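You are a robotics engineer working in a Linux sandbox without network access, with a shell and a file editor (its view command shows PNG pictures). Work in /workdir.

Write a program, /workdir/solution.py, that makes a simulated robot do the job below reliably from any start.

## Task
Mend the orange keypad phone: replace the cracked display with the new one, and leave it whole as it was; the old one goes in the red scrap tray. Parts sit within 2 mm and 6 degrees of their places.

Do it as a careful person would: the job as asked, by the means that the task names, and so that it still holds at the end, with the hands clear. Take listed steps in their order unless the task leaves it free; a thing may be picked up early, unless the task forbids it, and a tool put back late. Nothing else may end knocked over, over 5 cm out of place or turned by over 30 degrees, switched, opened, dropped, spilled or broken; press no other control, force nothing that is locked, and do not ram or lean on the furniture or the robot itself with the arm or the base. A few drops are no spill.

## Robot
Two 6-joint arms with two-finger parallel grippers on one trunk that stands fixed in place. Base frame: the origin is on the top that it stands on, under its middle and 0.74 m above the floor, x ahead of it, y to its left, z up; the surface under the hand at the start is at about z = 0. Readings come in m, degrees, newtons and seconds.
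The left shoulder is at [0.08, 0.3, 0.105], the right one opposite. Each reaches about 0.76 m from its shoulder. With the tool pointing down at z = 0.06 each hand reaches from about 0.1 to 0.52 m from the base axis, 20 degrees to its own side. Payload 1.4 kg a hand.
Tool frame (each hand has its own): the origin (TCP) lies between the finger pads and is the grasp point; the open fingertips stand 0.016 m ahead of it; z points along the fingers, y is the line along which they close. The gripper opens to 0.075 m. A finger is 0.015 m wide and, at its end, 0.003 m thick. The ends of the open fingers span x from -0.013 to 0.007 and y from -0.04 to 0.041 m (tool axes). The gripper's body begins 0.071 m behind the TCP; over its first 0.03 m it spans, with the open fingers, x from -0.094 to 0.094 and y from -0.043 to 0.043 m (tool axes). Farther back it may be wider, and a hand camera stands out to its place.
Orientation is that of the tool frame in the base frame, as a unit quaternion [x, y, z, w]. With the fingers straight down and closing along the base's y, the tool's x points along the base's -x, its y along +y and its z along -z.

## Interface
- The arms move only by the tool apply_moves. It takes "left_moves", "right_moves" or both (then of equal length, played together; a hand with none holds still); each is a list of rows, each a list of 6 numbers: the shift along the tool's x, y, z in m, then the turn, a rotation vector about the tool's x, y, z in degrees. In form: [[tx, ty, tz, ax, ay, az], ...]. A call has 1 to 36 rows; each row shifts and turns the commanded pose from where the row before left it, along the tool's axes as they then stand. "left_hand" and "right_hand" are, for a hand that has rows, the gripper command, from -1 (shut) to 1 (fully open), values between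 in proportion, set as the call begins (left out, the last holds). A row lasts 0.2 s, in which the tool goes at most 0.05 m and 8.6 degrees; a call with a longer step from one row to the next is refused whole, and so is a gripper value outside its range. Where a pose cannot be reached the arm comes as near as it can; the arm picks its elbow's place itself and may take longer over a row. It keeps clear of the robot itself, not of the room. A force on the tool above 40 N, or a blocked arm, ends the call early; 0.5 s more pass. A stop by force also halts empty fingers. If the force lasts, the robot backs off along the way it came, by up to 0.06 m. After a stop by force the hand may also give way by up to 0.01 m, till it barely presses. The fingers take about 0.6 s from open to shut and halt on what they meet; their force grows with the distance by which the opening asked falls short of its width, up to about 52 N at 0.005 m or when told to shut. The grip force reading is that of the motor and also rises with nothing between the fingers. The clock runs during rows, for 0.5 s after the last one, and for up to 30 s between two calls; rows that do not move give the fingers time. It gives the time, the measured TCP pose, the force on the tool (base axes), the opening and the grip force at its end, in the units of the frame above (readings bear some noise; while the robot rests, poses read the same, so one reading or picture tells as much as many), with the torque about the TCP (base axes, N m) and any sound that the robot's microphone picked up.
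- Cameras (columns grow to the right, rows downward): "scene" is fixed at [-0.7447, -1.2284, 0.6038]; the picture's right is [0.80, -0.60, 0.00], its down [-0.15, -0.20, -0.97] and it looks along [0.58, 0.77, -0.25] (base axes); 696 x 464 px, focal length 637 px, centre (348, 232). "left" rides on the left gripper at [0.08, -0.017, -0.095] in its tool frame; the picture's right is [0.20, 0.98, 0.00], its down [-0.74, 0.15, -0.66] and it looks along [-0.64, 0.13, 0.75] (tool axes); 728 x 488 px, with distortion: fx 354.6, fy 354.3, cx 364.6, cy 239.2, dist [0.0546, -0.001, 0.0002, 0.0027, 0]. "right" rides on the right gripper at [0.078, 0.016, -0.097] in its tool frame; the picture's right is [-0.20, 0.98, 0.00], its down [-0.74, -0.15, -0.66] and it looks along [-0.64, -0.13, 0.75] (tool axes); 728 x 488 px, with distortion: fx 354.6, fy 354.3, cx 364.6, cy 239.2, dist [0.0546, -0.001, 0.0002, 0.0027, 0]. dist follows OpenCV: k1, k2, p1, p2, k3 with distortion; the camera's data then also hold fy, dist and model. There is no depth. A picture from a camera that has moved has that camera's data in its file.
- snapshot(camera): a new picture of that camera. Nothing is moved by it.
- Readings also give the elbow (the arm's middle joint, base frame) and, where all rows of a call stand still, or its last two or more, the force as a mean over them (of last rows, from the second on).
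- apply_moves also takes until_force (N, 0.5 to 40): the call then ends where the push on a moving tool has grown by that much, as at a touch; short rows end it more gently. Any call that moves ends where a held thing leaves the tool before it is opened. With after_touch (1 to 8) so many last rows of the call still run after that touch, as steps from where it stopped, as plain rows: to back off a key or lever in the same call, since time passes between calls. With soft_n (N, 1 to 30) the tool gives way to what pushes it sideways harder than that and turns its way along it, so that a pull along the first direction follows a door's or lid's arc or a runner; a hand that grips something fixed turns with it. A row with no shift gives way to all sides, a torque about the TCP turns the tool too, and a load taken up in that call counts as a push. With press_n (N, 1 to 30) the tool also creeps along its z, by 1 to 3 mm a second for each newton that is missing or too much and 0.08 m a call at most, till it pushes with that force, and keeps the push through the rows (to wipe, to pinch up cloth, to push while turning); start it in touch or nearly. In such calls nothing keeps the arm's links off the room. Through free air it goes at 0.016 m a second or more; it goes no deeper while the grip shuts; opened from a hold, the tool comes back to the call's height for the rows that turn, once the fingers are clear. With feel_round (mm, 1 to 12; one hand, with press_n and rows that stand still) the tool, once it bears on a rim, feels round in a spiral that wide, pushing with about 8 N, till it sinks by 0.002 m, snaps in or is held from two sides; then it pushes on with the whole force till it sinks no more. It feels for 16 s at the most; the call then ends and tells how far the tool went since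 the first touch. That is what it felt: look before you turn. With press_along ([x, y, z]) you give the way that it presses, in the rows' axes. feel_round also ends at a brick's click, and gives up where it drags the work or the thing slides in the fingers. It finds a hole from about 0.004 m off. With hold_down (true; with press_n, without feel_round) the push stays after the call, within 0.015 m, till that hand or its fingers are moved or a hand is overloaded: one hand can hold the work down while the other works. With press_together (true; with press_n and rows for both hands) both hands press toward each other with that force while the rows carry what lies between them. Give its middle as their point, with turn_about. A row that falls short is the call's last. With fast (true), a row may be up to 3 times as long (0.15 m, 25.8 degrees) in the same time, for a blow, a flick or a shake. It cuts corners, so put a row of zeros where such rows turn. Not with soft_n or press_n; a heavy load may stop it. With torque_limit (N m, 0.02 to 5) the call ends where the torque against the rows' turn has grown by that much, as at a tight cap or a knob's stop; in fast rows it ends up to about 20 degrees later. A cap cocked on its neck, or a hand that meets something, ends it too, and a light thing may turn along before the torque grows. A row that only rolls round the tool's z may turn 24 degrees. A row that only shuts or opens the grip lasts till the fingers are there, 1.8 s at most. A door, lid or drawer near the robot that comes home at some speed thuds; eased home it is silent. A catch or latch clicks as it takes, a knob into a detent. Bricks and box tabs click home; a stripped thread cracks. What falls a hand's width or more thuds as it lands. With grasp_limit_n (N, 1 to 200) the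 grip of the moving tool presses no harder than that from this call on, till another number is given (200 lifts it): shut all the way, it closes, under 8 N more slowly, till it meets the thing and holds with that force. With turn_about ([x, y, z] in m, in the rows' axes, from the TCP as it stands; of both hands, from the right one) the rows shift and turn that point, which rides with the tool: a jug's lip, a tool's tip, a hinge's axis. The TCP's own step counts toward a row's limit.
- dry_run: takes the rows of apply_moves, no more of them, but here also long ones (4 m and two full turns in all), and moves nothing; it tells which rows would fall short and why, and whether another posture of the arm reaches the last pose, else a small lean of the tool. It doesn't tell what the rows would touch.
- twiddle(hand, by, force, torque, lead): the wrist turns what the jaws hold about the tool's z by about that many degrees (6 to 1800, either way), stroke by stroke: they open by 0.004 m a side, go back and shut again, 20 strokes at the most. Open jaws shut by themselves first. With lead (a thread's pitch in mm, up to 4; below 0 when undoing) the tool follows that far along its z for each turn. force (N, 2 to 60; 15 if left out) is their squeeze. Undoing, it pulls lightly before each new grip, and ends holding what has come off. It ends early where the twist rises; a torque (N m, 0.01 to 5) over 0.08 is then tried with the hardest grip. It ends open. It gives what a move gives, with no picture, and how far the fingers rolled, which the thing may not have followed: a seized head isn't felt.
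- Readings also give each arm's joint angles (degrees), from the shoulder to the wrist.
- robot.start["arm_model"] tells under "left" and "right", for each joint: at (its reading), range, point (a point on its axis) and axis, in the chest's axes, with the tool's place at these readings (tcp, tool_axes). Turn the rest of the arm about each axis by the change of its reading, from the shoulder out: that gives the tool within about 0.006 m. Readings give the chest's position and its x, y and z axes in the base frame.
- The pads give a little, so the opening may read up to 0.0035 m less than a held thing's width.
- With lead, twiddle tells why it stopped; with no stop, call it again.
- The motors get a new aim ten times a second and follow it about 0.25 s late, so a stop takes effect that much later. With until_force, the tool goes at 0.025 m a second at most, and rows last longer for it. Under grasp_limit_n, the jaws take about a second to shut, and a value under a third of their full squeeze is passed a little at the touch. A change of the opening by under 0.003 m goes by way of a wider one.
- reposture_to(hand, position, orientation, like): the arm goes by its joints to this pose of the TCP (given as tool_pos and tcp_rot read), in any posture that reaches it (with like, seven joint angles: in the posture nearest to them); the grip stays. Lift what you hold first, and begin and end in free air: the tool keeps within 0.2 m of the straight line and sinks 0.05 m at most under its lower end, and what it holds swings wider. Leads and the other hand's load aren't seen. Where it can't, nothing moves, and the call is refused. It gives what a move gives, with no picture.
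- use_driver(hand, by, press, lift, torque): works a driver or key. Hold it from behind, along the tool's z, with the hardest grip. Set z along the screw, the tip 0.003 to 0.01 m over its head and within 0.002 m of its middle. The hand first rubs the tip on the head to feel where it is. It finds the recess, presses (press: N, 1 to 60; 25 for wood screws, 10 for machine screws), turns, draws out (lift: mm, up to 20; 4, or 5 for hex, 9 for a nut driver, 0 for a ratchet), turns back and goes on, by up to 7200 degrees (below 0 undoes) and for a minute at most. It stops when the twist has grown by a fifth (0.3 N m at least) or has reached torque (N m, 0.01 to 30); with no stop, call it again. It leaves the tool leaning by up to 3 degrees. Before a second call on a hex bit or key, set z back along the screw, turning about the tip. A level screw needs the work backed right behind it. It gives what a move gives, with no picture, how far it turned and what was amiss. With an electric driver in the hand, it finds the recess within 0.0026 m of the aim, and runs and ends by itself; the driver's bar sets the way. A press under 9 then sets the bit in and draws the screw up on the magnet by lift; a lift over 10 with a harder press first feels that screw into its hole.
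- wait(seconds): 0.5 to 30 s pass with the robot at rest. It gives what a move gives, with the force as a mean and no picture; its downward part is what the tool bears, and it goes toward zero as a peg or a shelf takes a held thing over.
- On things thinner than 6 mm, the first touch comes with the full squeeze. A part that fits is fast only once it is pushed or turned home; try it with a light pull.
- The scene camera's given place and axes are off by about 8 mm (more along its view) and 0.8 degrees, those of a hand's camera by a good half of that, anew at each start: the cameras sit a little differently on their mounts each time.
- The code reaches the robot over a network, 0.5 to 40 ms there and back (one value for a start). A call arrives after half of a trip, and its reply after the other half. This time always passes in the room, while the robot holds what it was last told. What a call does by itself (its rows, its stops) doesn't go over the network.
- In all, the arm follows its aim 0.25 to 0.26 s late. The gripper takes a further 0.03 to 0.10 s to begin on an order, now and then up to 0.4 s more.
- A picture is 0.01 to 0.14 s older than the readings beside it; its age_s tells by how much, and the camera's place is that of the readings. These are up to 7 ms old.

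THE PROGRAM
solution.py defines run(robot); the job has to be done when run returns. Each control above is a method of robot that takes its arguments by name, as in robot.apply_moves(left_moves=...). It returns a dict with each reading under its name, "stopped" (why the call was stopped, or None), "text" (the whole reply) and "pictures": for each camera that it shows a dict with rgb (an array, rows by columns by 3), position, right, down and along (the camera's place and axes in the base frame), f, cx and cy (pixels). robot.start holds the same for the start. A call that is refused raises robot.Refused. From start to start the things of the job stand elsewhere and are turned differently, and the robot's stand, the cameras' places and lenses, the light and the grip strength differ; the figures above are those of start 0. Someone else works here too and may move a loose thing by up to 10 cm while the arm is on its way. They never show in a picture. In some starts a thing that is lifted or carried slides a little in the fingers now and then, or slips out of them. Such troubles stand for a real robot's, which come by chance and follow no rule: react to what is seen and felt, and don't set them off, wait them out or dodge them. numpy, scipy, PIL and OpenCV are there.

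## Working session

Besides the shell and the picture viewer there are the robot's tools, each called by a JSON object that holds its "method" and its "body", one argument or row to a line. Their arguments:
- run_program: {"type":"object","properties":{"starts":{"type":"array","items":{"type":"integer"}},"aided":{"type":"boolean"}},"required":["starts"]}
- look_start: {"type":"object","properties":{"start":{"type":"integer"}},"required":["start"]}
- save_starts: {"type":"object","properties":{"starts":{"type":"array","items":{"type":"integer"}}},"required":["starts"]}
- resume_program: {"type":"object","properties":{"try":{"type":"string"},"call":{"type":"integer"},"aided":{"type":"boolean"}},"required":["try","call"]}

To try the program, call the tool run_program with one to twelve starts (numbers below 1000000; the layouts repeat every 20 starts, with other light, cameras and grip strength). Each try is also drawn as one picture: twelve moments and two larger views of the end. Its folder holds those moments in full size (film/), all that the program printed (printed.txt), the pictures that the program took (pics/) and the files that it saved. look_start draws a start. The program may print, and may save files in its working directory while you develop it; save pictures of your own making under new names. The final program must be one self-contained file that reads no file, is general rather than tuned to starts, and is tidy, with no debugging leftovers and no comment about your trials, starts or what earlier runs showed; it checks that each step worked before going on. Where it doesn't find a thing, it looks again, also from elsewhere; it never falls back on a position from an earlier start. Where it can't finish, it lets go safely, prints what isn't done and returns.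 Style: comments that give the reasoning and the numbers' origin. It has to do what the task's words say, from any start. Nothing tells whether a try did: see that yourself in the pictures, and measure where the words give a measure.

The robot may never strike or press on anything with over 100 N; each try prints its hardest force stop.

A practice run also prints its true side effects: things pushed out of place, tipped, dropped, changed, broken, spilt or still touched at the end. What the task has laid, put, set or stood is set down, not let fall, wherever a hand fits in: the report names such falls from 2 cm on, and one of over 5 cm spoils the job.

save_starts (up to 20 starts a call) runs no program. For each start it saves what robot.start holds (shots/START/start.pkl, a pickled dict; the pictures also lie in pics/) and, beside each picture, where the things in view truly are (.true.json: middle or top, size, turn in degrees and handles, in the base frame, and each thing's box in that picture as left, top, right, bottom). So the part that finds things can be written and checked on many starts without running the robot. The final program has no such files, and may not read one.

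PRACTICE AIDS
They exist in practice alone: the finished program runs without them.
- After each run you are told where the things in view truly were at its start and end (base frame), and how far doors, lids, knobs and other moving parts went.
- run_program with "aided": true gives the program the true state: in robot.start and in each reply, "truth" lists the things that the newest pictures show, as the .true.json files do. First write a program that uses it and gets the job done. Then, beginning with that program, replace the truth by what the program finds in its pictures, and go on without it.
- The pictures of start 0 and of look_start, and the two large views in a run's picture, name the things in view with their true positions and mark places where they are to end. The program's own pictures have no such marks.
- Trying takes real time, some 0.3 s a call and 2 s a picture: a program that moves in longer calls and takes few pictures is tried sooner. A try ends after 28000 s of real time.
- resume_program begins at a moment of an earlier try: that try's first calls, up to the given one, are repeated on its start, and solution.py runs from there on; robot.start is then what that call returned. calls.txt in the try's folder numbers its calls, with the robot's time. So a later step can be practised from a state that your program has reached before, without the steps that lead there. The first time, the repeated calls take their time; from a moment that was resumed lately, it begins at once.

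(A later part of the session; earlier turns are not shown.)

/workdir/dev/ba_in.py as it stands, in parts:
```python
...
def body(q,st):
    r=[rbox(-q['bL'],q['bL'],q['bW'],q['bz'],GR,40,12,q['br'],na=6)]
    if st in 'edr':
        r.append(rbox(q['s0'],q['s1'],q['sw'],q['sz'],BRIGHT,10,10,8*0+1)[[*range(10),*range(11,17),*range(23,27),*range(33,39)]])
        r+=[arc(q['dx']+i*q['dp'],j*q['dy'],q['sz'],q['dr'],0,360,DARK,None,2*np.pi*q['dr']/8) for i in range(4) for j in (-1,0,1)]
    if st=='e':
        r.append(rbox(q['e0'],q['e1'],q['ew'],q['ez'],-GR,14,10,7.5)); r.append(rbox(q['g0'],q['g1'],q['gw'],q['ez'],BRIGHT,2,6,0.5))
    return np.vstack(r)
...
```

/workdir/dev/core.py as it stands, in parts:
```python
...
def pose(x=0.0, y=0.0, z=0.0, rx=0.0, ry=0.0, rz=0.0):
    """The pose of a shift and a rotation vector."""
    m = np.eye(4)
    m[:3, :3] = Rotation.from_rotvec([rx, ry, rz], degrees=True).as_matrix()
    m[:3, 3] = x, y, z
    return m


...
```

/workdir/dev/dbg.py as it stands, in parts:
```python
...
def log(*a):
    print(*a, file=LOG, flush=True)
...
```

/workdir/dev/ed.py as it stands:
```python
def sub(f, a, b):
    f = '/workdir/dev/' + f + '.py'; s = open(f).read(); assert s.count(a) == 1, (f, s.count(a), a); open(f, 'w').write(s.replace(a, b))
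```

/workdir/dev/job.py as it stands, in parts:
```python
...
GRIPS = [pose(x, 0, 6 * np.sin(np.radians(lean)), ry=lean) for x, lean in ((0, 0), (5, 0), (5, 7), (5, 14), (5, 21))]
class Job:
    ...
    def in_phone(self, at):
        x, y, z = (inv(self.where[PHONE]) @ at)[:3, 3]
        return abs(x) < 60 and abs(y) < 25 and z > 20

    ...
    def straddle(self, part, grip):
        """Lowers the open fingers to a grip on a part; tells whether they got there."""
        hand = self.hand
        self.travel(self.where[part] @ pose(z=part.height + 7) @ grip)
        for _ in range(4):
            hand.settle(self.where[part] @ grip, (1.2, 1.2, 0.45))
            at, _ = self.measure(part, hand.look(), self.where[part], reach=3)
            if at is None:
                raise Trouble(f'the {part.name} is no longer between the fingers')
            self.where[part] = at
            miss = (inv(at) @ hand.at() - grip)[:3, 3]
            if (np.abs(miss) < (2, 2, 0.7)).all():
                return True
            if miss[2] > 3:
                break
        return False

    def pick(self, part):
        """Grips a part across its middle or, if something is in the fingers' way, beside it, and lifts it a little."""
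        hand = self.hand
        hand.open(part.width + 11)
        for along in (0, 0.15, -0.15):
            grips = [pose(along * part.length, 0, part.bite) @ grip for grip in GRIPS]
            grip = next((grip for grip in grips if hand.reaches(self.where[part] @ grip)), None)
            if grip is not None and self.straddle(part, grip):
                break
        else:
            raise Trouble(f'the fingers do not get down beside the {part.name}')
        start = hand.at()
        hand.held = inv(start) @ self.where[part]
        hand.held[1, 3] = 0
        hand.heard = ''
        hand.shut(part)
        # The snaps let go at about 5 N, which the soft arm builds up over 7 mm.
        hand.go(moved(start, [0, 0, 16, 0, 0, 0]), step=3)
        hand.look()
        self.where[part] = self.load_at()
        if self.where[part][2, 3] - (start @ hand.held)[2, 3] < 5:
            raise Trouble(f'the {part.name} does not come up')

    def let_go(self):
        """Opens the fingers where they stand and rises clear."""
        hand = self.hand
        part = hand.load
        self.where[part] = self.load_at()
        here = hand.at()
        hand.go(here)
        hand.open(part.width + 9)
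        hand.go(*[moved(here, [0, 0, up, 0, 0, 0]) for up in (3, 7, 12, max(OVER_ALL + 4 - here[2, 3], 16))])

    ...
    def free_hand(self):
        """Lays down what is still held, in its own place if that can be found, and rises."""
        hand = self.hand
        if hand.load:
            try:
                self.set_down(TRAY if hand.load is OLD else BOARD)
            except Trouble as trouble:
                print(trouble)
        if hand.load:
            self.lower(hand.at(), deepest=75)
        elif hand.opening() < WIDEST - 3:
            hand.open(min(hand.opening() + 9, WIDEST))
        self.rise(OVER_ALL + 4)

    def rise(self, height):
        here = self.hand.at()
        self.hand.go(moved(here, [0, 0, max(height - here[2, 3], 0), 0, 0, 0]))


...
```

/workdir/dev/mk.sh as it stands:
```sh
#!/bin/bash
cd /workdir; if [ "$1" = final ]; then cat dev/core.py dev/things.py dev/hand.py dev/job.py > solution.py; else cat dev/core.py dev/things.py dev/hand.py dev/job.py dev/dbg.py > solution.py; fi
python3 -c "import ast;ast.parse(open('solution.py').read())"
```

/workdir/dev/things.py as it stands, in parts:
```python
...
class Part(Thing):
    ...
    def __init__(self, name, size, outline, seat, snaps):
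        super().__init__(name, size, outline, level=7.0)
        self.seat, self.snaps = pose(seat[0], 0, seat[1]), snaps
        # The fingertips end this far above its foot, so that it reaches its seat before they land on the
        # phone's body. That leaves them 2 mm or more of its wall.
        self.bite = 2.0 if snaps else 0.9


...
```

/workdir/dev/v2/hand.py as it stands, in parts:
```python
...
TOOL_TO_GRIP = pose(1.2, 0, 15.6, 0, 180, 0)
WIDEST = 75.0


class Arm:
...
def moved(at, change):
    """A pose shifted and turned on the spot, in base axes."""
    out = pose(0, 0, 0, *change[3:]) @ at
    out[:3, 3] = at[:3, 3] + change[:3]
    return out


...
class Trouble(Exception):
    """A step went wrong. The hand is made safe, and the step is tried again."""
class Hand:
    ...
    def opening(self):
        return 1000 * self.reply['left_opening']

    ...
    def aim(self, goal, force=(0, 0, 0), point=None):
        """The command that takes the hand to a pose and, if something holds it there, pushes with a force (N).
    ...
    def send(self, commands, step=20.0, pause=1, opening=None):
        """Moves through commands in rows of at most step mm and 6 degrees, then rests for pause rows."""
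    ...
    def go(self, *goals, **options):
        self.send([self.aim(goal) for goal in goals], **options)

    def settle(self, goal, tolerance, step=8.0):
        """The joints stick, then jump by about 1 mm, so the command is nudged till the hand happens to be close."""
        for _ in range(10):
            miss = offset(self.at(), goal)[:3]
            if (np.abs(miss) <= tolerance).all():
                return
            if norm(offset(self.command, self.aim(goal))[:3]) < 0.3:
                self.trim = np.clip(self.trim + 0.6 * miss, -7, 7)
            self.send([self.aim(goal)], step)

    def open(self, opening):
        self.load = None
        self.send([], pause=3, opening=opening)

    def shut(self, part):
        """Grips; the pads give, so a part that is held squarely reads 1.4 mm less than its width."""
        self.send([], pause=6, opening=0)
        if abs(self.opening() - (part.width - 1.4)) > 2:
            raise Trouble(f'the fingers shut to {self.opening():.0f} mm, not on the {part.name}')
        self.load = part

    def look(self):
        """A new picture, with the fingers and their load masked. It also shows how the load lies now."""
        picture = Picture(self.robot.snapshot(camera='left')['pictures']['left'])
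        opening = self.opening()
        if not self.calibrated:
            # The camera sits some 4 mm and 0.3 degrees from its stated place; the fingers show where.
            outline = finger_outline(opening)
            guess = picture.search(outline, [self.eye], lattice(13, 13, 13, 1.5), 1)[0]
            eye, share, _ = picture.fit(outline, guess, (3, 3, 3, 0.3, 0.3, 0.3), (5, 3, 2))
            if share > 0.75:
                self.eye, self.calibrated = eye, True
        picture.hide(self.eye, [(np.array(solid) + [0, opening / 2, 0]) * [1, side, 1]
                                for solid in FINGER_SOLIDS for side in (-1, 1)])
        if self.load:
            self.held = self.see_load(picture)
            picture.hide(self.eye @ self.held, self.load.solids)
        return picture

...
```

View /workdir/v/m2.jpg

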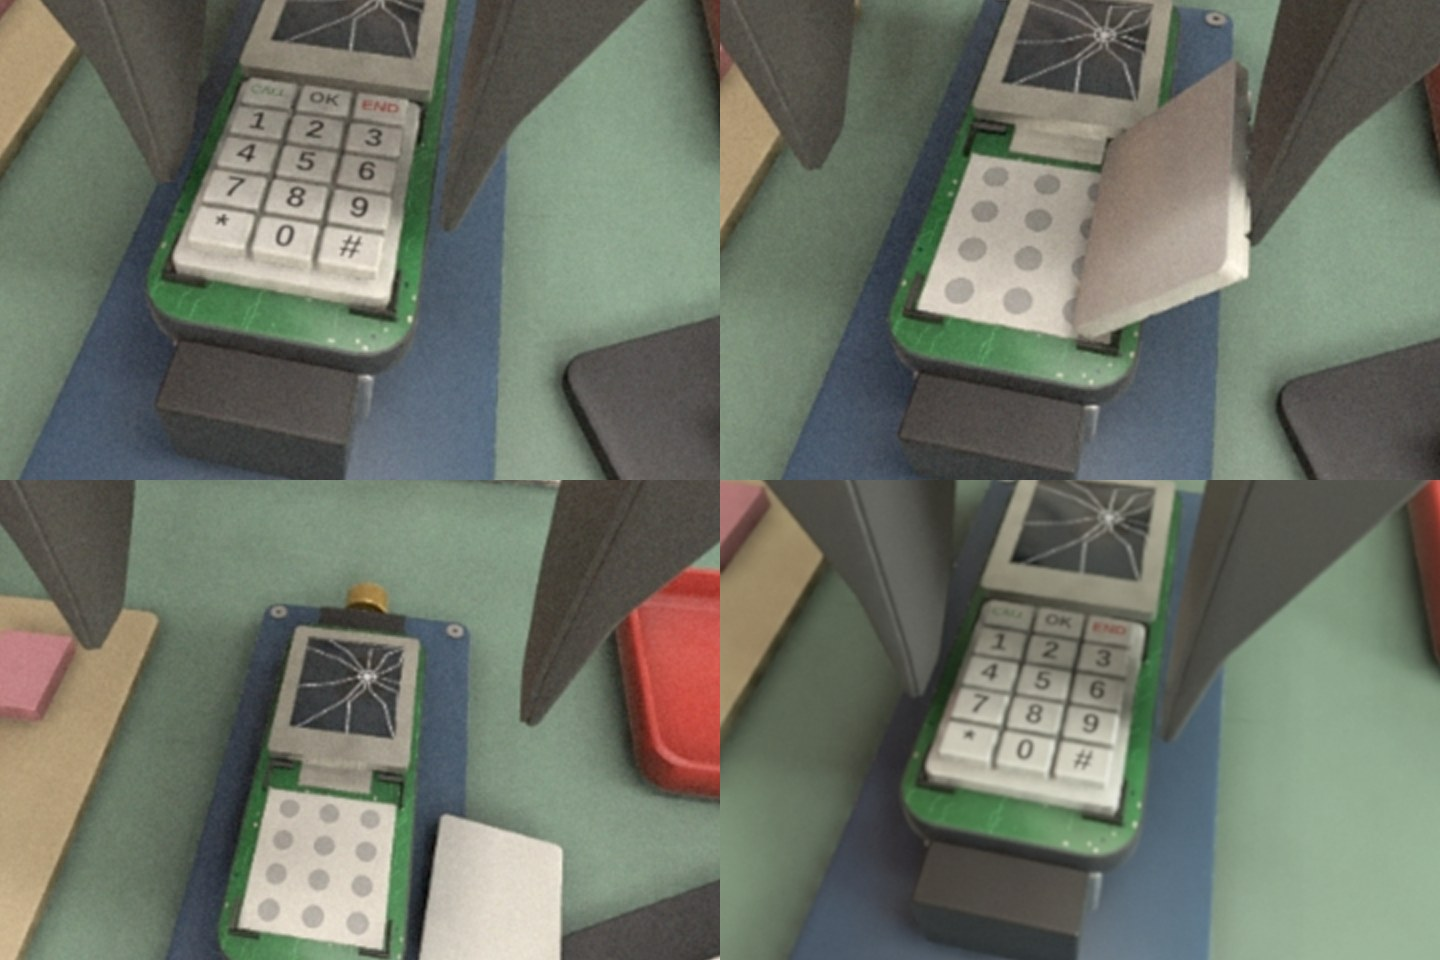

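```bash
cd /workdir; cat > /tmp/a.py <<'E'
import re,glob,sys,numpy as np
np.set_printoptions(precision=1,suppress=True,linewidth=200)
def arr(s): return np.array(s.split(),float)
for name in ('key mat','new display'):
  R=[]
  for f in sorted(glob.glob('/workdir/runs/02[789]_*/log.txt')+glob.glob('/workdir/runs/030_*/log.txt')):
    L=open(f).read().split('\n')
    for i,l in enumerate(L):
        if l.startswith('insert') and l.endswith(name):
            h=[arr(re.findall(r'\[(.*?)\]',x)[-1]) for x in L[i:i+8] if ' held ' in x]; m=[x for x in L[i:i+16] if 'misfit' in x]
            if len(m)<2: continue
            up=lambda x: float(x.split('[')[0].split()[-1])
            R.append((h[0][2],up(m[0]),up(m[1]) if 'FREE' in m[1] else np.nan,*arr(re.findall(r'\[(.*?)\]',m[0])[0])[[2,3,4]]))
  R=np.array(sorted(R)); print(name,len(R))
  for n,c in zip(['foot over tip','up in hand','up free','z','roll','pitch'],R.T): print('%-14s'%n,' '.join('%4.1f'%v for v in c))
E
python3 /tmp/a.py
```

```text
key mat 36
foot over tip  -0.5 -0.4 -0.4 -0.4 -0.4 -0.4 -0.2 -0.2 -0.2 -0.0  0.1  0.1  0.1  0.2  0.3  0.3  0.3  0.4  0.4  0.4  0.6  0.7  0.7  0.8  0.9  0.9  0.9  0.9  1.0  1.1  1.3  1.3  1.4  1.6  1.7  1.8
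up in hand      0.4  0.2  0.5  0.7  0.8  1.2  0.0  0.1  0.5  0.8  0.3  0.5  1.4  0.3  0.4  0.6  0.6  0.1  1.0  1.6  0.9  0.5  1.2  0.9  0.3  0.8  0.8  1.8  1.3  0.9  1.3  1.9  1.6  1.2  0.9  1.5
up free         0.2 -0.1  0.5  0.6  0.3 -0.2  0.1 -0.0  0.4  0.5  0.1 -0.1  1.5  0.4 -0.1  1.2  0.2  0.3  0.1  nan  0.2 -0.1  1.2  0.3  0.4  0.1 -0.4  nan  0.3  0.2  1.1  nan  1.6  0.8  0.7  1.3
z               0.0  0.1 -0.1  0.6  0.2  0.2  0.2 -0.0  0.4  0.7 -0.2 -0.3  0.7  0.2  0.3  0.3  0.3 -0.3  1.5  0.7  0.9  0.1  1.1  0.6  0.6  0.5  0.6  0.7  0.6  0.1  0.3  1.5  0.9  0.8  0.2  1.0
roll           -0.3  0.3  0.3  0.1  0.4  0.5 -0.0 -0.1  0.2 -0.0 -0.2  0.2  0.7  0.1 -0.1 -0.1 -0.0  0.7  0.3  0.8  0.7  0.9  0.2  0.7  0.2  0.6  0.4  0.5  0.8  0.7  1.5  0.7  0.9  0.6  1.0  1.0
pitch          -0.2  0.1 -0.1  0.2  0.8  2.1 -0.1 -0.2 -0.1  0.1 -0.2 -0.5  1.2 -0.2 -0.1 -0.7 -0.2  0.5  0.1  1.7  0.0 -0.1  0.1  0.3 -0.1 -0.4 -0.3 -0.5 -0.1 -0.2 -0.2 -0.4 -0.5 -0.5  1.0 -0.1
new display 38
foot over tip  -1.6 -1.5 -1.5 -1.4 -1.4 -1.4 -1.3 -1.3 -1.2 -1.2 -1.2 -1.2 -1.1 -1.1 -1.0 -1.0 -1.0 -0.9 -0.9 -0.9 -0.8 -0.7 -0.7 -0.6 -0.6 -0.5 -0.5 -0.5 -0.5 -0.3 -0.3 -0.3 -0.2 -0.2 -0.2 -0.0  0.2  0.4
up in hand     -0.1  0.2  0.5  0.1  0.3  0.6 -0.1  0.6  0.1  0.4  0.4  0.7  0.1  0.7  0.3  0.5  0.8  0.6  0.7  1.1  0.5  0.5  1.0  0.8  1.4  0.3  0.4  0.6  1.1  0.7  1.4  1.5  0.2  0.3  0.9  1.1  1.5  1.4
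up free        -0.2  0.2  0.0 -0.2  0.1  0.1 -0.3  0.4 -0.1  0.1  0.3  0.4 -0.1  0.5  0.1  0.3  0.4  0.2  0.5  0.5  0.3  0.1  0.4  0.3  0.6 -0.1  0.4  0.5  0.2  0.3  0.1  0.8 -0.0  0.1  0.2  0.7  1.0  0.8
z               0.1  0.2  0.3  0.4  0.2  0.3  0.1  0.5  0.1  0.1  0.3  0.6  0.3  0.7  0.2  0.4  0.3  0.4  0.7  0.8  0.4  0.4  0.7  0.8  1.1  0.3  0.1  0.5  1.1  0.6  1.2  1.3  0.3  0.4  1.2  1.0  1.0  0.9
roll           -0.1  0.1 -0.4  0.2  0.3  0.2 -0.1 -0.3  0.0  0.3  0.1 -0.1  0.0 -0.1 -0.0 -0.3  0.6  0.2  0.1 -0.2  0.2 -0.3 -0.4  0.1 -0.5 -0.1  0.3 -0.1 -0.1 -0.0 -0.4 -0.4  0.3 -0.1 -0.1  0.1  0.1  0.1
pitch          -0.1  0.0  0.1 -0.1  0.1 -0.7 -0.1  0.0  0.0 -0.1 -0.3  0.3  0.3  0.1 -0.2  0.1 -0.2 -0.4 -0.0 -0.7 -0.1  0.1  0.3 -0.1 -0.1 -0.1 -0.0  0.1 -0.4 -0.3 -0.0  0.2 -0.0  0.2  0.2  0.2  0.1 -0.0
```

```bash
cd /workdir; cat > /tmp/e.py <<'E'
exec(open('/workdir/dev/ed.py').read())
sub('things','''        # The fingertips end this far above its foot, so that it reaches its seat before they land on the
        # phone's body. That leaves them 2 mm or more of its wall.
        self.bite = 2.0 if snaps else 0.9
''','')
sub('job','''        hand.open(part.width + 11)
        for along in (0, 0.15, -0.15):
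            grips = [pose(along * part.length, 0, part.bite) @ grip for grip in GRIPS]
''','''        # The fingertips end a little above the part's foot, so that it reaches its seat before they land on
        # the phone's body. The loose parts' walls are only 3 to 4 mm high: out of the phone they are gripped low.
        bite = 2.0 if part.snaps else 0.4 if self.in_phone(self.where[part]) else 1.1
        hand.open(part.width + ROOM)
        for along in (0, 0.15, -0.15):
            grips = [pose(along * part.length, 0, bite) @ grip for grip in GRIPS]
''')
sub('job','''            if (np.abs(miss) < (2, 2, 0.7)).all():''','''            if (np.abs(miss[:2]) < 2).all() and -0.8 < miss[2] < 0.6:''')
sub('job','''        hand.open(part.width + 9)
        hand.go(*[''','''        hand.open(part.width + ROOM)
        hand.go(*[''')
sub('hand','''WIDEST = 75.0
''','''WIDEST = 75.0
ROOM = 9.0      # the fingers open this much wider than a part: enough for the arm's error, and clear of its neighbours
''')
sub('hand','''        """The joints stick, then jump by about 1 mm, so the command is nudged till the hand happens to be close."""''',
'''        """The joints stick, then jump by about 1 mm, so the command is nudged till the hand happens to be close.

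        It always comes from above: when the shutting fingers shake the joints loose, it must sink, not rise."""
        tolerance = np.broadcast_to(tolerance, 3)''')
sub('hand','''                self.trim = np.clip(self.trim + 0.6 * miss, -7, 7)
            self.send([self.aim(goal)], step)
''','''                self.trim = np.clip(self.trim + 0.6 * miss, -7, 7)
            if miss[2] > tolerance[2]:
                self.go(moved(goal, [0, 0, 5, 0, 0, 0]))
            self.go(goal, step=8)
''')
sub('hand','''    def settle(self, goal, tolerance, step=8.0):''','''    def settle(self, goal, tolerance):''')
sub('hand','''        if abs(self.opening() - (part.width - 1.4)) > 2:
            raise Trouble(f'the fingers shut to {self.opening():.0f} mm, not on the {part.name}')
''','''        opening = self.opening()
        if abs(opening - (part.width - 1.4)) > 2:
            self.open(part.width + ROOM)    # what was caught askew falls back before the hand moves
            raise Trouble(f'the fingers shut to {opening:.0f} mm, not on the {part.name}')
''')
sub('job','''        elif hand.opening() < WIDEST - 3:
            hand.open(min(hand.opening() + 9, WIDEST))
        self.rise''','''        self.rise''')
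E
python3 /tmp/e.py; dev/mk.sh
```

```text
(no output)
```

{"method": "run_program", "body": {
  "starts": [1012,1300,1401,1502,1603,1705,1808,1911,2014,2112,2216,2318]
}}

```text
start 1012: the program ran to its end; ended at 503 s after 298 calls; force stops 0; side effects: none; picture: runs/031_start1012/film.png
truly, at the start (base frame, m): new display middle [0.257, 0.083, 0.016], turned -63.0 degrees; white key mat middle [0.284, 0.188, 0.038], turned -90.0 degrees; green keypad phone body middle [0.308, 0.188, 0.031], turned -90.0 degrees; orange front cover middle [0.308, 0.188, 0.036], turned -90.0 degrees; cracked display middle [0.332, 0.188, 0.036], turned -90.0 degrees; scrap tray top [0.378, 0.038, 0.004], turned -90.0 degrees; stripped grey chassis middle [0.323, -0.352, 0.027], turned -90.0 degrees; silver shield cover middle [0.379, -0.221, 0.013], turned -90.0 degrees; beige parts board middle [0.308, 0.348, 0.007], turned -90.0 degrees; round gold buzzer motor middle [0.309, -0.227, 0.016], turned -90.0 degrees; white parts board middle [0.323, -0.187, 0.007], turned -90.0 degrees; phone rebuild leaflet middle [0.577, -0.352, 0.133], turned -90.0 degrees; teal logic board middle [0.363, -0.141, 0.016], turned -90.0 degrees; keypad phone leaflet middle [0.589, 0.188, 0.133], turned -93.0 degrees; green port board middle [0.263, -0.145, 0.016], turned -90.0 degrees; grey parts board middle [0.323, -0.517, 0.009], turned -90.0 degrees
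truly, at the end (base frame, m): new display middle [0.257, 0.083, 0.016], turned -63.0 degrees; white key mat middle [0.347, 0.306, 0.018], turned -90.0 degrees; green keypad phone body middle [0.308, 0.188, 0.031], turned -90.0 degrees; steel display retainer middle [0.351, 0.355, 0.009], turned -90.0 degrees; orange front cover middle [0.286, 0.405, 0.011], turned -90.0 degrees; cracked display middle [0.378, 0.039, 0.006], turned -91.0 degrees; scrap tray top [0.378, 0.038, 0.004], turned -90.0 degrees; stripped grey chassis middle [0.323, -0.352, 0.027], turned -90.0 degrees; silver shield cover middle [0.379, -0.221, 0.013], turned -90.0 degrees; beige parts board middle [0.308, 0.348, 0.007], turned -90.0 degrees; round gold buzzer motor middle [0.309, -0.227, 0.016], turned -90.0 degrees; white parts board middle [0.323, -0.187, 0.007], turned -90.0 degrees; phone rebuild leaflet middle [0.577, -0.352, 0.133], turned -90.0 degrees; teal logic board middle [0.363, -0.141, 0.016], turned -90.0 degrees; green port board middle [0.263, -0.145, 0.016], turned -90.0 degrees; grey parts board middle [0.323, -0.517, 0.009], turned -90.0 degrees
cannot find the cracked display; trying again
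cannot find the cracked display; trying again
cannot find the cracked display; trying again
cannot find the cracked display; trying again
cannot find the cracked display; trying again
cannot find the cracked display; trying again
cannot find the cracked display; trying again
cannot find the cracked display; trying again
Not done: cracked display to the scrap tray, new display to the orange phone, retainer to the orange phone, key mat to the orange phone, front cover to the orange phone

start 1300: the program ran to its end; ended at 270 s after 232 calls; force stops 0; side effects: none; picture: runs/031_start1300/film.png
truly, at the start (base frame, m): new display middle [0.157, 0.071, 0.016], turned -86.0 degrees; white key mat middle [0.184, 0.188, 0.038], turned -90.0 degrees; green keypad phone body middle [0.208, 0.188, 0.031], turned -90.0 degrees; orange front cover middle [0.208, 0.188, 0.036], turned -90.0 degrees; cracked display middle [0.232, 0.188, 0.036], turned -90.0 degrees; silver shield cover middle [0.279, -0.221, 0.013], turned -90.0 degrees; stripped grey chassis middle [0.223, -0.352, 0.027], turned -90.0 degrees; phone rebuild leaflet middle [0.477, -0.352, 0.133], turned -90.0 degrees; white parts board middle [0.223, -0.187, 0.007], turned -90.0 degrees; keypad phone leaflet middle [0.511, 0.15, 0.133], turned -85.0 degrees; teal logic board middle [0.263, -0.141, 0.016], turned -90.0 degrees; beige parts board middle [0.208, 0.348, 0.007], turned -90.0 degrees; grey parts board middle [0.223, -0.517, 0.009], turned -90.0 degrees; slim black battery middle [0.147, -0.517, 0.017], turned 0.0 degrees; red scrap tray middle [0.278, 0.038, 0.01], turned -90.0 degrees; black spares board middle [0.157, 0.071, 0.007], turned -86.0 degrees
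truly, at the end (base frame, m): new display middle [0.232, 0.188, 0.036], turned -90.0 degrees; white key mat middle [0.184, 0.188, 0.038], turned -90.0 degrees; green keypad phone body middle [0.208, 0.188, 0.031], turned -90.0 degrees; steel display retainer middle [0.229, 0.188, 0.037], turned -91.0 degrees; orange front cover middle [0.208, 0.188, 0.036], turned -90.0 degrees; cracked display middle [0.279, 0.038, 0.006], turned -90.0 degrees; scrap tray top [0.278, 0.038, 0.004], turned -90.0 degrees; silver shield cover middle [0.279, -0.221, 0.013], turned -90.0 degrees; stripped grey chassis middle [0.223, -0.352, 0.027], turned -90.0 degrees; black spares board middle [0.157, 0.071, 0.007], turned -86.0 degrees; phone rebuild leaflet middle [0.477, -0.352, 0.133], turned -90.0 degrees; white parts board middle [0.223, -0.187, 0.007], turned -90.0 degrees; teal logic board middle [0.263, -0.141, 0.016], turned -90.0 degrees; beige parts board middle [0.208, 0.348, 0.007], turned -90.0 degrees; red scrap tray middle [0.278, 0.038, 0.01], turned -90.0 degrees; grey parts board middle [0.223, -0.517, 0.009], turned -90.0 degrees
Done: the phone has its new display, and the cracked one lies in the scrap tray.

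start 1401: the program ran to its end; ended at 356 s after 272 calls; force stops 0; side effects: none; picture: runs/031_start1401/film.png
truly, at the start (base frame, m): new display middle [0.199, 0.208, 0.016], turned -104.0 degrees; white key mat middle [0.284, 0.338, 0.038], turned -90.0 degrees; green keypad phone body middle [0.308, 0.338, 0.031], turned -90.0 degrees; steel display retainer middle [0.329, 0.338, 0.037], turned -90.0 degrees; orange front cover middle [0.308, 0.338, 0.036], turned -90.0 degrees; cracked display middle [0.332, 0.338, 0.036], turned -90.0 degrees; scrap tray top [0.361, 0.193, 0.004], turned 78.0 degrees; stripped grey chassis middle [0.323, -0.202, 0.027], turned -90.0 degrees; red scrap tray middle [0.361, 0.193, 0.01], turned 78.0 degrees; grey parts board middle [0.323, -0.367, 0.009], turned -90.0 degrees; keypad phone leaflet middle [0.576, 0.354, 0.133], turned -96.0 degrees; phone rebuild leaflet middle [0.577, -0.202, 0.133], turned -90.0 degrees; black spares board middle [0.199, 0.208, 0.007], turned -104.0 degrees; beige parts board middle [0.308, 0.498, 0.007], turned -90.0 degrees; silver shield cover middle [0.379, -0.071, 0.013], turned -90.0 degrees; white parts board middle [0.323, -0.037, 0.007], turned -90.0 degrees
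truly, at the end (base frame, m): new display middle [0.332, 0.338, 0.036], turned -90.0 degrees; white key mat middle [0.284, 0.338, 0.038], turned -90.0 degrees; green keypad phone body middle [0.308, 0.338, 0.031], turned -90.0 degrees; steel display retainer middle [0.329, 0.338, 0.037], turned -90.0 degrees; orange front cover middle [0.308, 0.338, 0.036], turned -90.0 degrees; cracked display middle [0.363, 0.192, 0.006], turned -90.0 degrees; scrap tray top [0.361, 0.193, 0.004], turned 78.0 degrees; stripped grey chassis middle [0.323, -0.202, 0.027], turned -90.0 degrees; grey parts board middle [0.323, -0.367, 0.009], turned -90.0 degrees; red scrap tray middle [0.361, 0.193, 0.01], turned 78.0 degrees; beige parts board middle [0.308, 0.498, 0.007], turned -90.0 degrees; phone rebuild leaflet middle [0.577, -0.202, 0.133], turned -90.0 degrees; black spares board middle [0.199, 0.208, 0.007], turned -104.0 degrees; silver shield cover middle [0.379, -0.071, 0.013], turned -90.0 degrees; keypad phone leaflet middle [0.576, 0.354, 0.133], turned -96.0 degrees; white parts board middle [0.323, -0.037, 0.007], turned -90.0 degrees
Done: the phone has its new display, and the cracked one lies in the scrap tray.

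start 1502: the program ran to its end; ended at 849 s after 507 calls; force stops 0; side effects: none; picture: runs/031_start1502/film.png
truly, at the start (base frame, m): new display middle [0.165, 0.096, 0.016], turned -107.0 degrees; white key mat middle [0.234, 0.188, 0.038], turned -90.0 degrees; orange front cover middle [0.258, 0.188, 0.036], turned -90.0 degrees; cracked display middle [0.282, 0.188, 0.036], turned -90.0 degrees; scrap tray top [0.328, 0.038, 0.004], turned -90.0 degrees; phone rebuild leaflet middle [0.527, -0.352, 0.133], turned -90.0 degrees; silver shield cover middle [0.329, -0.221, 0.013], turned -90.0 degrees; keypad phone leaflet middle [0.538, 0.23, 0.133], turned -90.0 degrees; stripped grey chassis middle [0.273, -0.352, 0.027], turned -90.0 degrees; beige parts board middle [0.258, 0.348, 0.007], turned -90.0 degrees; round gold buzzer motor middle [0.259, -0.227, 0.016], turned -90.0 degrees; teal logic board middle [0.313, -0.141, 0.016], turned -90.0 degrees; white parts board middle [0.273, -0.187, 0.007], turned -90.0 degrees; square camera module middle [0.259, -0.179, 0.018], turned -90.0 degrees; black ringer speaker middle [0.213, -0.209, 0.016], turned -90.0 degrees; blue earphone socket middle [0.259, -0.131, 0.017], turned -90.0 degrees
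truly, at the end (base frame, m): new display middle [0.374, 0.17, 0.002], turned 78.0 degrees; white key mat middle [0.295, 0.305, 0.018], turned -90.0 degrees; green keypad phone body middle [0.258, 0.188, 0.031], turned -90.0 degrees; steel display retainer middle [0.303, 0.355, 0.009], turned -90.0 degrees; orange front cover middle [0.239, 0.404, 0.011], turned -90.0 degrees; cracked display middle [0.33, 0.038, 0.006], turned -90.0 degrees; scrap tray top [0.328, 0.038, 0.004], turned -90.0 degrees; phone rebuild leaflet middle [0.527, -0.352, 0.133], turned -90.0 degrees; silver shield cover middle [0.329, -0.221, 0.013], turned -90.0 degrees; beige parts board middle [0.258, 0.348, 0.007], turned -90.0 degrees; stripped grey chassis middle [0.273, -0.352, 0.027], turned -90.0 degrees; round gold buzzer motor middle [0.259, -0.227, 0.016], turned -90.0 degrees; teal logic board middle [0.313, -0.141, 0.016], turned -90.0 degrees; white parts board middle [0.273, -0.187, 0.007], turned -90.0 degrees; square camera module middle [0.259, -0.179, 0.018], turned -90.0 degrees; black ringer speaker middle [0.213, -0.209, 0.016], turned -90.0 degrees
the new display slipped out of the fingers; trying again
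cannot find the new display; trying again
cannot find the new display; trying again
cannot find the new display; trying again
cannot find the new display; trying again
cannot find the new display; trying again
cannot find the new display; trying again
cannot find the new display; trying again
Not done: new display to the orange phone, retainer to the orange phone, key mat to the orange phone, front cover to the orange phone

start 1603: the program ran to its end; ended at 315 s after 250 calls; force stops 0; side effects: none; picture: runs/031_start1603/film.png
truly, at the start (base frame, m): new display middle [0.149, 0.2, 0.016], turned -99.0 degrees; white key mat middle [0.234, 0.288, 0.038], turned -90.0 degrees; orange front cover middle [0.258, 0.288, 0.036], turned -90.0 degrees; cracked display middle [0.282, 0.288, 0.036], turned -90.0 degrees; scrap tray top [0.328, 0.138, 0.004], turned -90.0 degrees; keypad phone leaflet middle [0.529, 0.296, 0.133], turned -83.0 degrees; phone rebuild leaflet middle [0.527, -0.252, 0.133], turned -90.0 degrees; stripped grey chassis middle [0.273, -0.252, 0.027], turned -90.0 degrees; red scrap tray middle [0.328, 0.138, 0.01], turned -90.0 degrees; grey parts board middle [0.273, -0.417, 0.009], turned -90.0 degrees; silver shield cover middle [0.329, -0.121, 0.013], turned -90.0 degrees; beige parts board middle [0.258, 0.448, 0.007], turned -90.0 degrees; round gold buzzer motor middle [0.259, -0.127, 0.016], turned -90.0 degrees; white parts board middle [0.273, -0.087, 0.007], turned -90.0 degrees; square camera module middle [0.259, -0.079, 0.018], turned -90.0 degrees; teal logic board middle [0.313, -0.041, 0.016], turned -90.0 degrees
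truly, at the end (base frame, m): new display middle [0.282, 0.288, 0.036], turned -90.0 degrees; white key mat middle [0.234, 0.288, 0.038], turned -90.0 degrees; steel display retainer middle [0.279, 0.288, 0.037], turned -90.0 degrees; orange front cover middle [0.258, 0.288, 0.036], turned -90.0 degrees; cracked display middle [0.329, 0.135, 0.006], turned -90.0 degrees; scrap tray top [0.328, 0.138, 0.004], turned -90.0 degrees; phone rebuild leaflet middle [0.527, -0.252, 0.133], turned -90.0 degrees; stripped grey chassis middle [0.273, -0.252, 0.027], turned -90.0 degrees; black spares board middle [0.149, 0.2, 0.007], turned -99.0 degrees; beige parts board middle [0.258, 0.448, 0.007], turned -90.0 degrees; red scrap tray middle [0.328, 0.138, 0.01], turned -90.0 degrees; grey parts board middle [0.273, -0.417, 0.009], turned -90.0 degrees; silver shield cover middle [0.329, -0.121, 0.013], turned -90.0 degrees; round gold buzzer motor middle [0.259, -0.127, 0.016], turned -90.0 degrees; keypad phone leaflet middle [0.529, 0.296, 0.133], turned -83.0 degrees; white parts board middle [0.273, -0.087, 0.007], turned -90.0 degrees
Done: the phone has its new display, and the cracked one lies in the scrap tray.

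start 1705: the program ran to its end; ended at 321 s after 258 calls; force stops 0; side effects: none; picture: runs/031_start1705/film.png
truly, at the start (base frame, m): new display middle [0.128, 0.148, 0.016], turned -103.0 degrees; white key mat middle [0.184, 0.238, 0.038], turned -90.0 degrees; green keypad phone body middle [0.208, 0.238, 0.031], turned -90.0 degrees; orange front cover middle [0.208, 0.238, 0.036], turned -90.0 degrees; cracked display middle [0.232, 0.238, 0.036], turned -90.0 degrees; scrap tray top [0.278, 0.088, 0.004], turned -90.0 degrees; stripped grey chassis middle [0.223, -0.302, 0.027], turned -90.0 degrees; keypad phone leaflet middle [0.451, 0.35, 0.133], turned -89.0 degrees; phone rebuild leaflet middle [0.477, -0.302, 0.133], turned -90.0 degrees; silver shield cover middle [0.279, -0.171, 0.013], turned -90.0 degrees; beige parts board middle [0.208, 0.398, 0.007], turned -90.0 degrees; white parts board middle [0.223, -0.137, 0.007], turned -90.0 degrees; grey parts board middle [0.223, -0.467, 0.009], turned -90.0 degrees; red scrap tray middle [0.278, 0.088, 0.01], turned -90.0 degrees; blue earphone socket middle [0.209, -0.081, 0.017], turned -90.0 degrees; green port board middle [0.163, -0.095, 0.016], turned -90.0 degrees
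truly, at the end (base frame, m): new display middle [0.232, 0.238, 0.036], turned -90.0 degrees; white key mat middle [0.184, 0.238, 0.038], turned -90.0 degrees; green keypad phone body middle [0.208, 0.238, 0.031], turned -90.0 degrees; steel display retainer middle [0.229, 0.238, 0.037], turned -91.0 degrees; orange front cover middle [0.208, 0.238, 0.036], turned -90.0 degrees; cracked display middle [0.278, 0.088, 0.006], turned -90.0 degrees; scrap tray top [0.278, 0.088, 0.004], turned -90.0 degrees; stripped grey chassis middle [0.223, -0.302, 0.027], turned -90.0 degrees; black spares board middle [0.128, 0.148, 0.007], turned -103.0 degrees; phone rebuild leaflet middle [0.477, -0.302, 0.133], turned -90.0 degrees; silver shield cover middle [0.279, -0.171, 0.013], turned -90.0 degrees; beige parts board middle [0.208, 0.398, 0.007], turned -90.0 degrees; red scrap tray middle [0.278, 0.088, 0.01], turned -90.0 degrees; white parts board middle [0.223, -0.137, 0.007], turned -90.0 degrees; grey parts board middle [0.223, -0.467, 0.009], turned -90.0 degrees; blue earphone socket middle [0.209, -0.081, 0.017], turned -90.0 degrees
Done: the phone has its new display, and the cracked one lies in the scrap tray.

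start 1808: the program ran to its end; ended at 314 s after 250 calls; force stops 0; side effects: none; picture: runs/031_start1808/film.png
truly, at the start (base frame, m): new display middle [0.146, 0.183, 0.016], turned -115.0 degrees; white key mat middle [0.234, 0.288, 0.038], turned -90.0 degrees; orange front cover middle [0.258, 0.288, 0.036], turned -90.0 degrees; cracked display middle [0.282, 0.288, 0.036], turned -90.0 degrees; scrap tray top [0.322, 0.167, 0.004], turned 161.0 degrees; phone rebuild leaflet middle [0.527, -0.252, 0.133], turned -90.0 degrees; stripped grey chassis middle [0.273, -0.252, 0.027], turned -90.0 degrees; keypad phone leaflet middle [0.549, 0.193, 0.133], turned -86.0 degrees; red scrap tray middle [0.322, 0.167, 0.01], turned 161.0 degrees; grey parts board middle [0.273, -0.417, 0.009], turned -90.0 degrees; silver shield cover middle [0.329, -0.121, 0.013], turned -90.0 degrees; beige parts board middle [0.258, 0.448, 0.007], turned -90.0 degrees; round gold buzzer motor middle [0.259, -0.127, 0.016], turned -90.0 degrees; slim black battery middle [0.197, -0.417, 0.017], turned 0.0 degrees; white parts board middle [0.273, -0.087, 0.007], turned -90.0 degrees; square camera module middle [0.259, -0.079, 0.018], turned -90.0 degrees
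truly, at the end (base frame, m): new display middle [0.282, 0.288, 0.036], turned -90.0 degrees; white key mat middle [0.234, 0.288, 0.038], turned -90.0 degrees; steel display retainer middle [0.279, 0.288, 0.037], turned -90.0 degrees; orange front cover middle [0.258, 0.288, 0.036], turned -90.0 degrees; cracked display middle [0.323, 0.166, 0.006], turned -91.0 degrees; scrap tray top [0.322, 0.167, 0.004], turned 161.0 degrees; phone rebuild leaflet middle [0.527, -0.252, 0.133], turned -90.0 degrees; stripped grey chassis middle [0.273, -0.252, 0.027], turned -90.0 degrees; red scrap tray middle [0.322, 0.167, 0.01], turned 161.0 degrees; black spares board middle [0.146, 0.183, 0.007], turned -115.0 degrees; beige parts board middle [0.258, 0.448, 0.007], turned -90.0 degrees; grey parts board middle [0.273, -0.417, 0.009], turned -90.0 degrees; silver shield cover middle [0.329, -0.121, 0.013], turned -90.0 degrees; round gold buzzer motor middle [0.259, -0.127, 0.016], turned -90.0 degrees; slim black battery middle [0.197, -0.417, 0.017], turned 0.0 degrees; white parts board middle [0.273, -0.087, 0.007], turned -90.0 degrees
Done: the phone has its new display, and the cracked one lies in the scrap tray.

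start 1911: the program ran to its end; ended at 320 s after 267 calls; force stops 0; side effects: none; picture: runs/031_start1911/film.png
truly, at the start (base frame, m): new display middle [0.207, -0.012, 0.016], turned -80.0 degrees; white key mat middle [0.234, 0.188, 0.038], turned -90.0 degrees; green keypad phone body middle [0.258, 0.188, 0.031], turned -90.0 degrees; orange front cover middle [0.258, 0.188, 0.036], turned -90.0 degrees; cracked display middle [0.282, 0.188, 0.036], turned -90.0 degrees; scrap tray top [0.328, 0.038, 0.004], turned -90.0 degrees; phone rebuild leaflet middle [0.527, -0.352, 0.133], turned -90.0 degrees; silver shield cover middle [0.329, -0.221, 0.013], turned -90.0 degrees; stripped grey chassis middle [0.273, -0.352, 0.027], turned -90.0 degrees; beige parts board middle [0.258, 0.348, 0.007], turned -90.0 degrees; white parts board middle [0.273, -0.187, 0.007], turned -90.0 degrees; keypad phone leaflet middle [0.521, 0.091, 0.133], turned -94.0 degrees; grey parts board middle [0.273, -0.517, 0.009], turned -90.0 degrees; red scrap tray middle [0.328, 0.038, 0.01], turned -90.0 degrees; black spares board middle [0.207, -0.012, 0.007], turned -80.0 degrees
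truly, at the end (base frame, m): new display middle [0.282, 0.188, 0.036], turned -90.0 degrees; white key mat middle [0.234, 0.188, 0.038], turned -89.0 degrees; green keypad phone body middle [0.258, 0.188, 0.031], turned -90.0 degrees; steel display retainer middle [0.279, 0.188, 0.037], turned -90.0 degrees; orange front cover middle [0.258, 0.188, 0.036], turned -89.0 degrees; cracked display middle [0.329, 0.039, 0.006], turned -90.0 degrees; scrap tray top [0.328, 0.038, 0.004], turned -90.0 degrees; phone rebuild leaflet middle [0.527, -0.352, 0.133], turned -90.0 degrees; silver shield cover middle [0.329, -0.221, 0.013], turned -90.0 degrees; stripped grey chassis middle [0.273, -0.352, 0.027], turned -90.0 degrees; beige parts board middle [0.258, 0.348, 0.007], turned -90.0 degrees; red scrap tray middle [0.328, 0.038, 0.01], turned -90.0 degrees; white parts board middle [0.273, -0.187, 0.007], turned -90.0 degrees; black spares board middle [0.207, -0.011, 0.007], turned -80.0 degrees; grey parts board middle [0.273, -0.517, 0.009], turned -90.0 degrees; keypad phone leaflet middle [0.521, 0.091, 0.133], turned -94.0 degrees
Done: the phone has its new display, and the cracked one lies in the scrap tray.

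start 2014: the program ran to its end; ended at 296 s after 240 calls; force stops 0; side effects: none; picture: runs/031_start2014/film.png
truly, at the start (base frame, m): new display middle [0.255, 0.128, 0.016], turned -73.0 degrees; white key mat middle [0.284, 0.288, 0.038], turned -90.0 degrees; green keypad phone body middle [0.308, 0.288, 0.031], turned -90.0 degrees; steel display retainer middle [0.329, 0.288, 0.037], turned -90.0 degrees; orange front cover middle [0.308, 0.288, 0.036], turned -90.0 degrees; cracked display middle [0.332, 0.288, 0.036], turned -90.0 degrees; scrap tray top [0.378, 0.138, 0.004], turned -90.0 degrees; stripped grey chassis middle [0.323, -0.252, 0.027], turned -90.0 degrees; phone rebuild leaflet middle [0.577, -0.252, 0.133], turned -90.0 degrees; grey parts board middle [0.323, -0.417, 0.009], turned -90.0 degrees; keypad phone leaflet middle [0.588, 0.349, 0.133], turned -98.0 degrees; red scrap tray middle [0.378, 0.138, 0.01], turned -90.0 degrees; beige parts board middle [0.308, 0.448, 0.007], turned -90.0 degrees; silver shield cover middle [0.379, -0.121, 0.013], turned -90.0 degrees; black spares board middle [0.255, 0.128, 0.007], turned -73.0 degrees; white parts board middle [0.323, -0.087, 0.007], turned -90.0 degrees
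truly, at the end (base frame, m): new display middle [0.332, 0.288, 0.036], turned -90.0 degrees; white key mat middle [0.284, 0.288, 0.038], turned -90.0 degrees; green keypad phone body middle [0.308, 0.288, 0.031], turned -90.0 degrees; steel display retainer middle [0.329, 0.288, 0.037], turned -90.0 degrees; orange front cover middle [0.308, 0.288, 0.036], turned -90.0 degrees; cracked display middle [0.379, 0.137, 0.006], turned -90.0 degrees; scrap tray top [0.378, 0.138, 0.004], turned -90.0 degrees; stripped grey chassis middle [0.323, -0.252, 0.027], turned -90.0 degrees; phone rebuild leaflet middle [0.577, -0.252, 0.133], turned -90.0 degrees; grey parts board middle [0.323, -0.417, 0.009], turned -90.0 degrees; beige parts board middle [0.308, 0.448, 0.007], turned -90.0 degrees; red scrap tray middle [0.378, 0.138, 0.01], turned -90.0 degrees; black spares board middle [0.255, 0.128, 0.007], turned -73.0 degrees; silver shield cover middle [0.379, -0.121, 0.013], turned -90.0 degrees; white parts board middle [0.323, -0.087, 0.007], turned -90.0 degrees; square camera module middle [0.309, -0.079, 0.018], turned -90.0 degrees
Done: the phone has its new display, and the cracked one lies in the scrap tray.

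start 2112: the program ran to its end; ended at 460 s after 279 calls; force stops 0; side effects: none; picture: runs/031_start2112/film.png
truly, at the start (base frame, m): new display middle [0.257, 0.083, 0.016], turned -63.0 degrees; white key mat middle [0.284, 0.188, 0.038], turned -90.0 degrees; orange front cover middle [0.308, 0.188, 0.036], turned -90.0 degrees; cracked display middle [0.332, 0.188, 0.036], turned -90.0 degrees; scrap tray top [0.378, 0.038, 0.004], turned -90.0 degrees; stripped grey chassis middle [0.323, -0.352, 0.027], turned -90.0 degrees; silver shield cover middle [0.379, -0.221, 0.013], turned -90.0 degrees; beige parts board middle [0.308, 0.348, 0.007], turned -90.0 degrees; white parts board middle [0.323, -0.187, 0.007], turned -90.0 degrees; phone rebuild leaflet middle [0.577, -0.352, 0.133], turned -90.0 degrees; teal logic board middle [0.363, -0.141, 0.016], turned -90.0 degrees; black ringer speaker middle [0.263, -0.209, 0.016], turned -90.0 degrees; keypad phone leaflet middle [0.589, 0.188, 0.133], turned -93.0 degrees; green port board middle [0.263, -0.145, 0.016], turned -90.0 degrees; grey parts board middle [0.323, -0.517, 0.009], turned -90.0 degrees; black spares board middle [0.257, 0.083, 0.007], turned -63.0 degrees
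truly, at the end (base frame, m): new display middle [0.257, 0.083, 0.016], turned -63.0 degrees; white key mat middle [0.346, 0.306, 0.018], turned -90.0 degrees; green keypad phone body middle [0.308, 0.188, 0.031], turned -90.0 degrees; steel display retainer middle [0.351, 0.355, 0.009], turned -90.0 degrees; orange front cover middle [0.287, 0.403, 0.011], turned -90.0 degrees; cracked display middle [0.38, 0.038, 0.006], turned -90.0 degrees; scrap tray top [0.378, 0.038, 0.004], turned -90.0 degrees; stripped grey chassis middle [0.323, -0.352, 0.027], turned -90.0 degrees; silver shield cover middle [0.379, -0.221, 0.013], turned -90.0 degrees; beige parts board middle [0.308, 0.348, 0.007], turned -90.0 degrees; white parts board middle [0.323, -0.187, 0.007], turned -90.0 degrees; phone rebuild leaflet middle [0.577, -0.352, 0.133], turned -90.0 degrees; teal logic board middle [0.363, -0.141, 0.016], turned -90.0 degrees; black ringer speaker middle [0.263, -0.209, 0.016], turned -90.0 degrees; green port board middle [0.263, -0.145, 0.016], turned -90.0 degrees; grey parts board middle [0.323, -0.517, 0.009], turned -90.0 degrees
cannot find the cracked display; trying again
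cannot find the cracked display; trying again
cannot find the cracked display; trying again
cannot find the cracked display; trying again
cannot find the cracked display; trying again
cannot find the cracked display; trying again
cannot find the cracked display; trying again
cannot find the cracked display; trying again
Not done: cracked display to the scrap tray, new display to the orange phone, retainer to the orange phone, key mat to the orange phone, front cover to the orange phone

start 2216: the program ran to its end; ended at 317 s after 260 calls; force stops 0; side effects: none; picture: runs/031_start2216/film.png
truly, at the start (base frame, m): new display middle [0.149, 0.057, 0.016], turned -120.0 degrees; white key mat middle [0.234, 0.188, 0.038], turned -90.0 degrees; green keypad phone body middle [0.258, 0.188, 0.031], turned -90.0 degrees; orange front cover middle [0.258, 0.188, 0.036], turned -90.0 degrees; scrap tray top [0.328, 0.038, 0.004], turned -90.0 degrees; phone rebuild leaflet middle [0.527, -0.352, 0.133], turned -90.0 degrees; silver shield cover middle [0.329, -0.221, 0.013], turned -90.0 degrees; stripped grey chassis middle [0.273, -0.352, 0.027], turned -90.0 degrees; beige parts board middle [0.258, 0.348, 0.007], turned -90.0 degrees; teal logic board middle [0.313, -0.141, 0.016], turned -90.0 degrees; white parts board middle [0.273, -0.187, 0.007], turned -90.0 degrees; keypad phone leaflet middle [0.568, 0.12, 0.133], turned -91.0 degrees; grey parts board middle [0.273, -0.517, 0.009], turned -90.0 degrees; red scrap tray middle [0.328, 0.038, 0.01], turned -90.0 degrees; slim black battery middle [0.197, -0.517, 0.017], turned 0.0 degrees; black spares board middle [0.149, 0.057, 0.007], turned -120.0 degrees
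truly, at the end (base frame, m): new display middle [0.282, 0.188, 0.036], turned -90.0 degrees; white key mat middle [0.234, 0.188, 0.038], turned -90.0 degrees; green keypad phone body middle [0.258, 0.188, 0.031], turned -90.0 degrees; steel display retainer middle [0.279, 0.188, 0.037], turned -90.0 degrees; orange front cover middle [0.258, 0.188, 0.036], turned -90.0 degrees; cracked display middle [0.33, 0.036, 0.006], turned -90.0 degrees; scrap tray top [0.328, 0.038, 0.004], turned -90.0 degrees; phone rebuild leaflet middle [0.527, -0.352, 0.133], turned -90.0 degrees; silver shield cover middle [0.329, -0.221, 0.013], turned -90.0 degrees; stripped grey chassis middle [0.273, -0.352, 0.027], turned -90.0 degrees; beige parts board middle [0.258, 0.348, 0.007], turned -90.0 degrees; teal logic board middle [0.313, -0.141, 0.016], turned -90.0 degrees; red scrap tray middle [0.328, 0.038, 0.01], turned -90.0 degrees; white parts board middle [0.273, -0.187, 0.007], turned -90.0 degrees; black spares board middle [0.149, 0.057, 0.007], turned -120.0 degrees; grey parts board middle [0.273, -0.517, 0.009], turned -90.0 degrees
Done: the phone has its new display, and the cracked one lies in the scrap tray.

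start 2318: the program ran to its end; ended at 324 s after 257 calls; force stops 0; side effects: none; picture: runs/031_start2318/film.png
truly, at the start (base frame, m): new display middle [0.188, 0.247, 0.016], turned -98.0 degrees; white key mat middle [0.284, 0.338, 0.038], turned -90.0 degrees; green keypad phone body middle [0.308, 0.338, 0.031], turned -90.0 degrees; steel display retainer middle [0.329, 0.338, 0.037], turned -90.0 degrees; orange front cover middle [0.308, 0.338, 0.036], turned -90.0 degrees; cracked display middle [0.332, 0.338, 0.036], turned -90.0 degrees; scrap tray top [0.363, 0.241, 0.004], turned -179.0 degrees; red scrap tray middle [0.363, 0.241, 0.01], turned -179.0 degrees; keypad phone leaflet middle [0.552, 0.306, 0.133], turned -94.0 degrees; stripped grey chassis middle [0.323, -0.202, 0.027], turned -90.0 degrees; grey parts board middle [0.323, -0.367, 0.009], turned -90.0 degrees; slim black battery middle [0.247, -0.367, 0.017], turned 0.0 degrees; phone rebuild leaflet middle [0.577, -0.202, 0.133], turned -90.0 degrees; black spares board middle [0.188, 0.247, 0.007], turned -98.0 degrees; beige parts board middle [0.308, 0.498, 0.007], turned -90.0 degrees; round gold buzzer motor middle [0.309, -0.077, 0.016], turned -90.0 degrees
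truly, at the end (base frame, m): new display middle [0.332, 0.338, 0.036], turned -90.0 degrees; white key mat middle [0.284, 0.338, 0.038], turned -90.0 degrees; green keypad phone body middle [0.308, 0.338, 0.031], turned -90.0 degrees; steel display retainer middle [0.329, 0.338, 0.037], turned -90.0 degrees; orange front cover middle [0.308, 0.338, 0.036], turned -90.0 degrees; cracked display middle [0.366, 0.24, 0.006], turned -90.0 degrees; scrap tray top [0.363, 0.241, 0.004], turned -179.0 degrees; stripped grey chassis middle [0.323, -0.202, 0.027], turned -90.0 degrees; red scrap tray middle [0.363, 0.241, 0.01], turned -179.0 degrees; grey parts board middle [0.323, -0.367, 0.009], turned -90.0 degrees; black spares board middle [0.188, 0.247, 0.007], turned -98.0 degrees; beige parts board middle [0.308, 0.498, 0.007], turned -90.0 degrees; slim black battery middle [0.247, -0.367, 0.017], turned 0.0 degrees; phone rebuild leaflet middle [0.577, -0.202, 0.133], turned -90.0 degrees; keypad phone leaflet middle [0.552, 0.306, 0.133], turned -94.0 degrees; round gold buzzer motor middle [0.309, -0.077, 0.016], turned -90.0 degrees
Done: the phone has its new display, and the cracked one lies in the scrap tray.
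```

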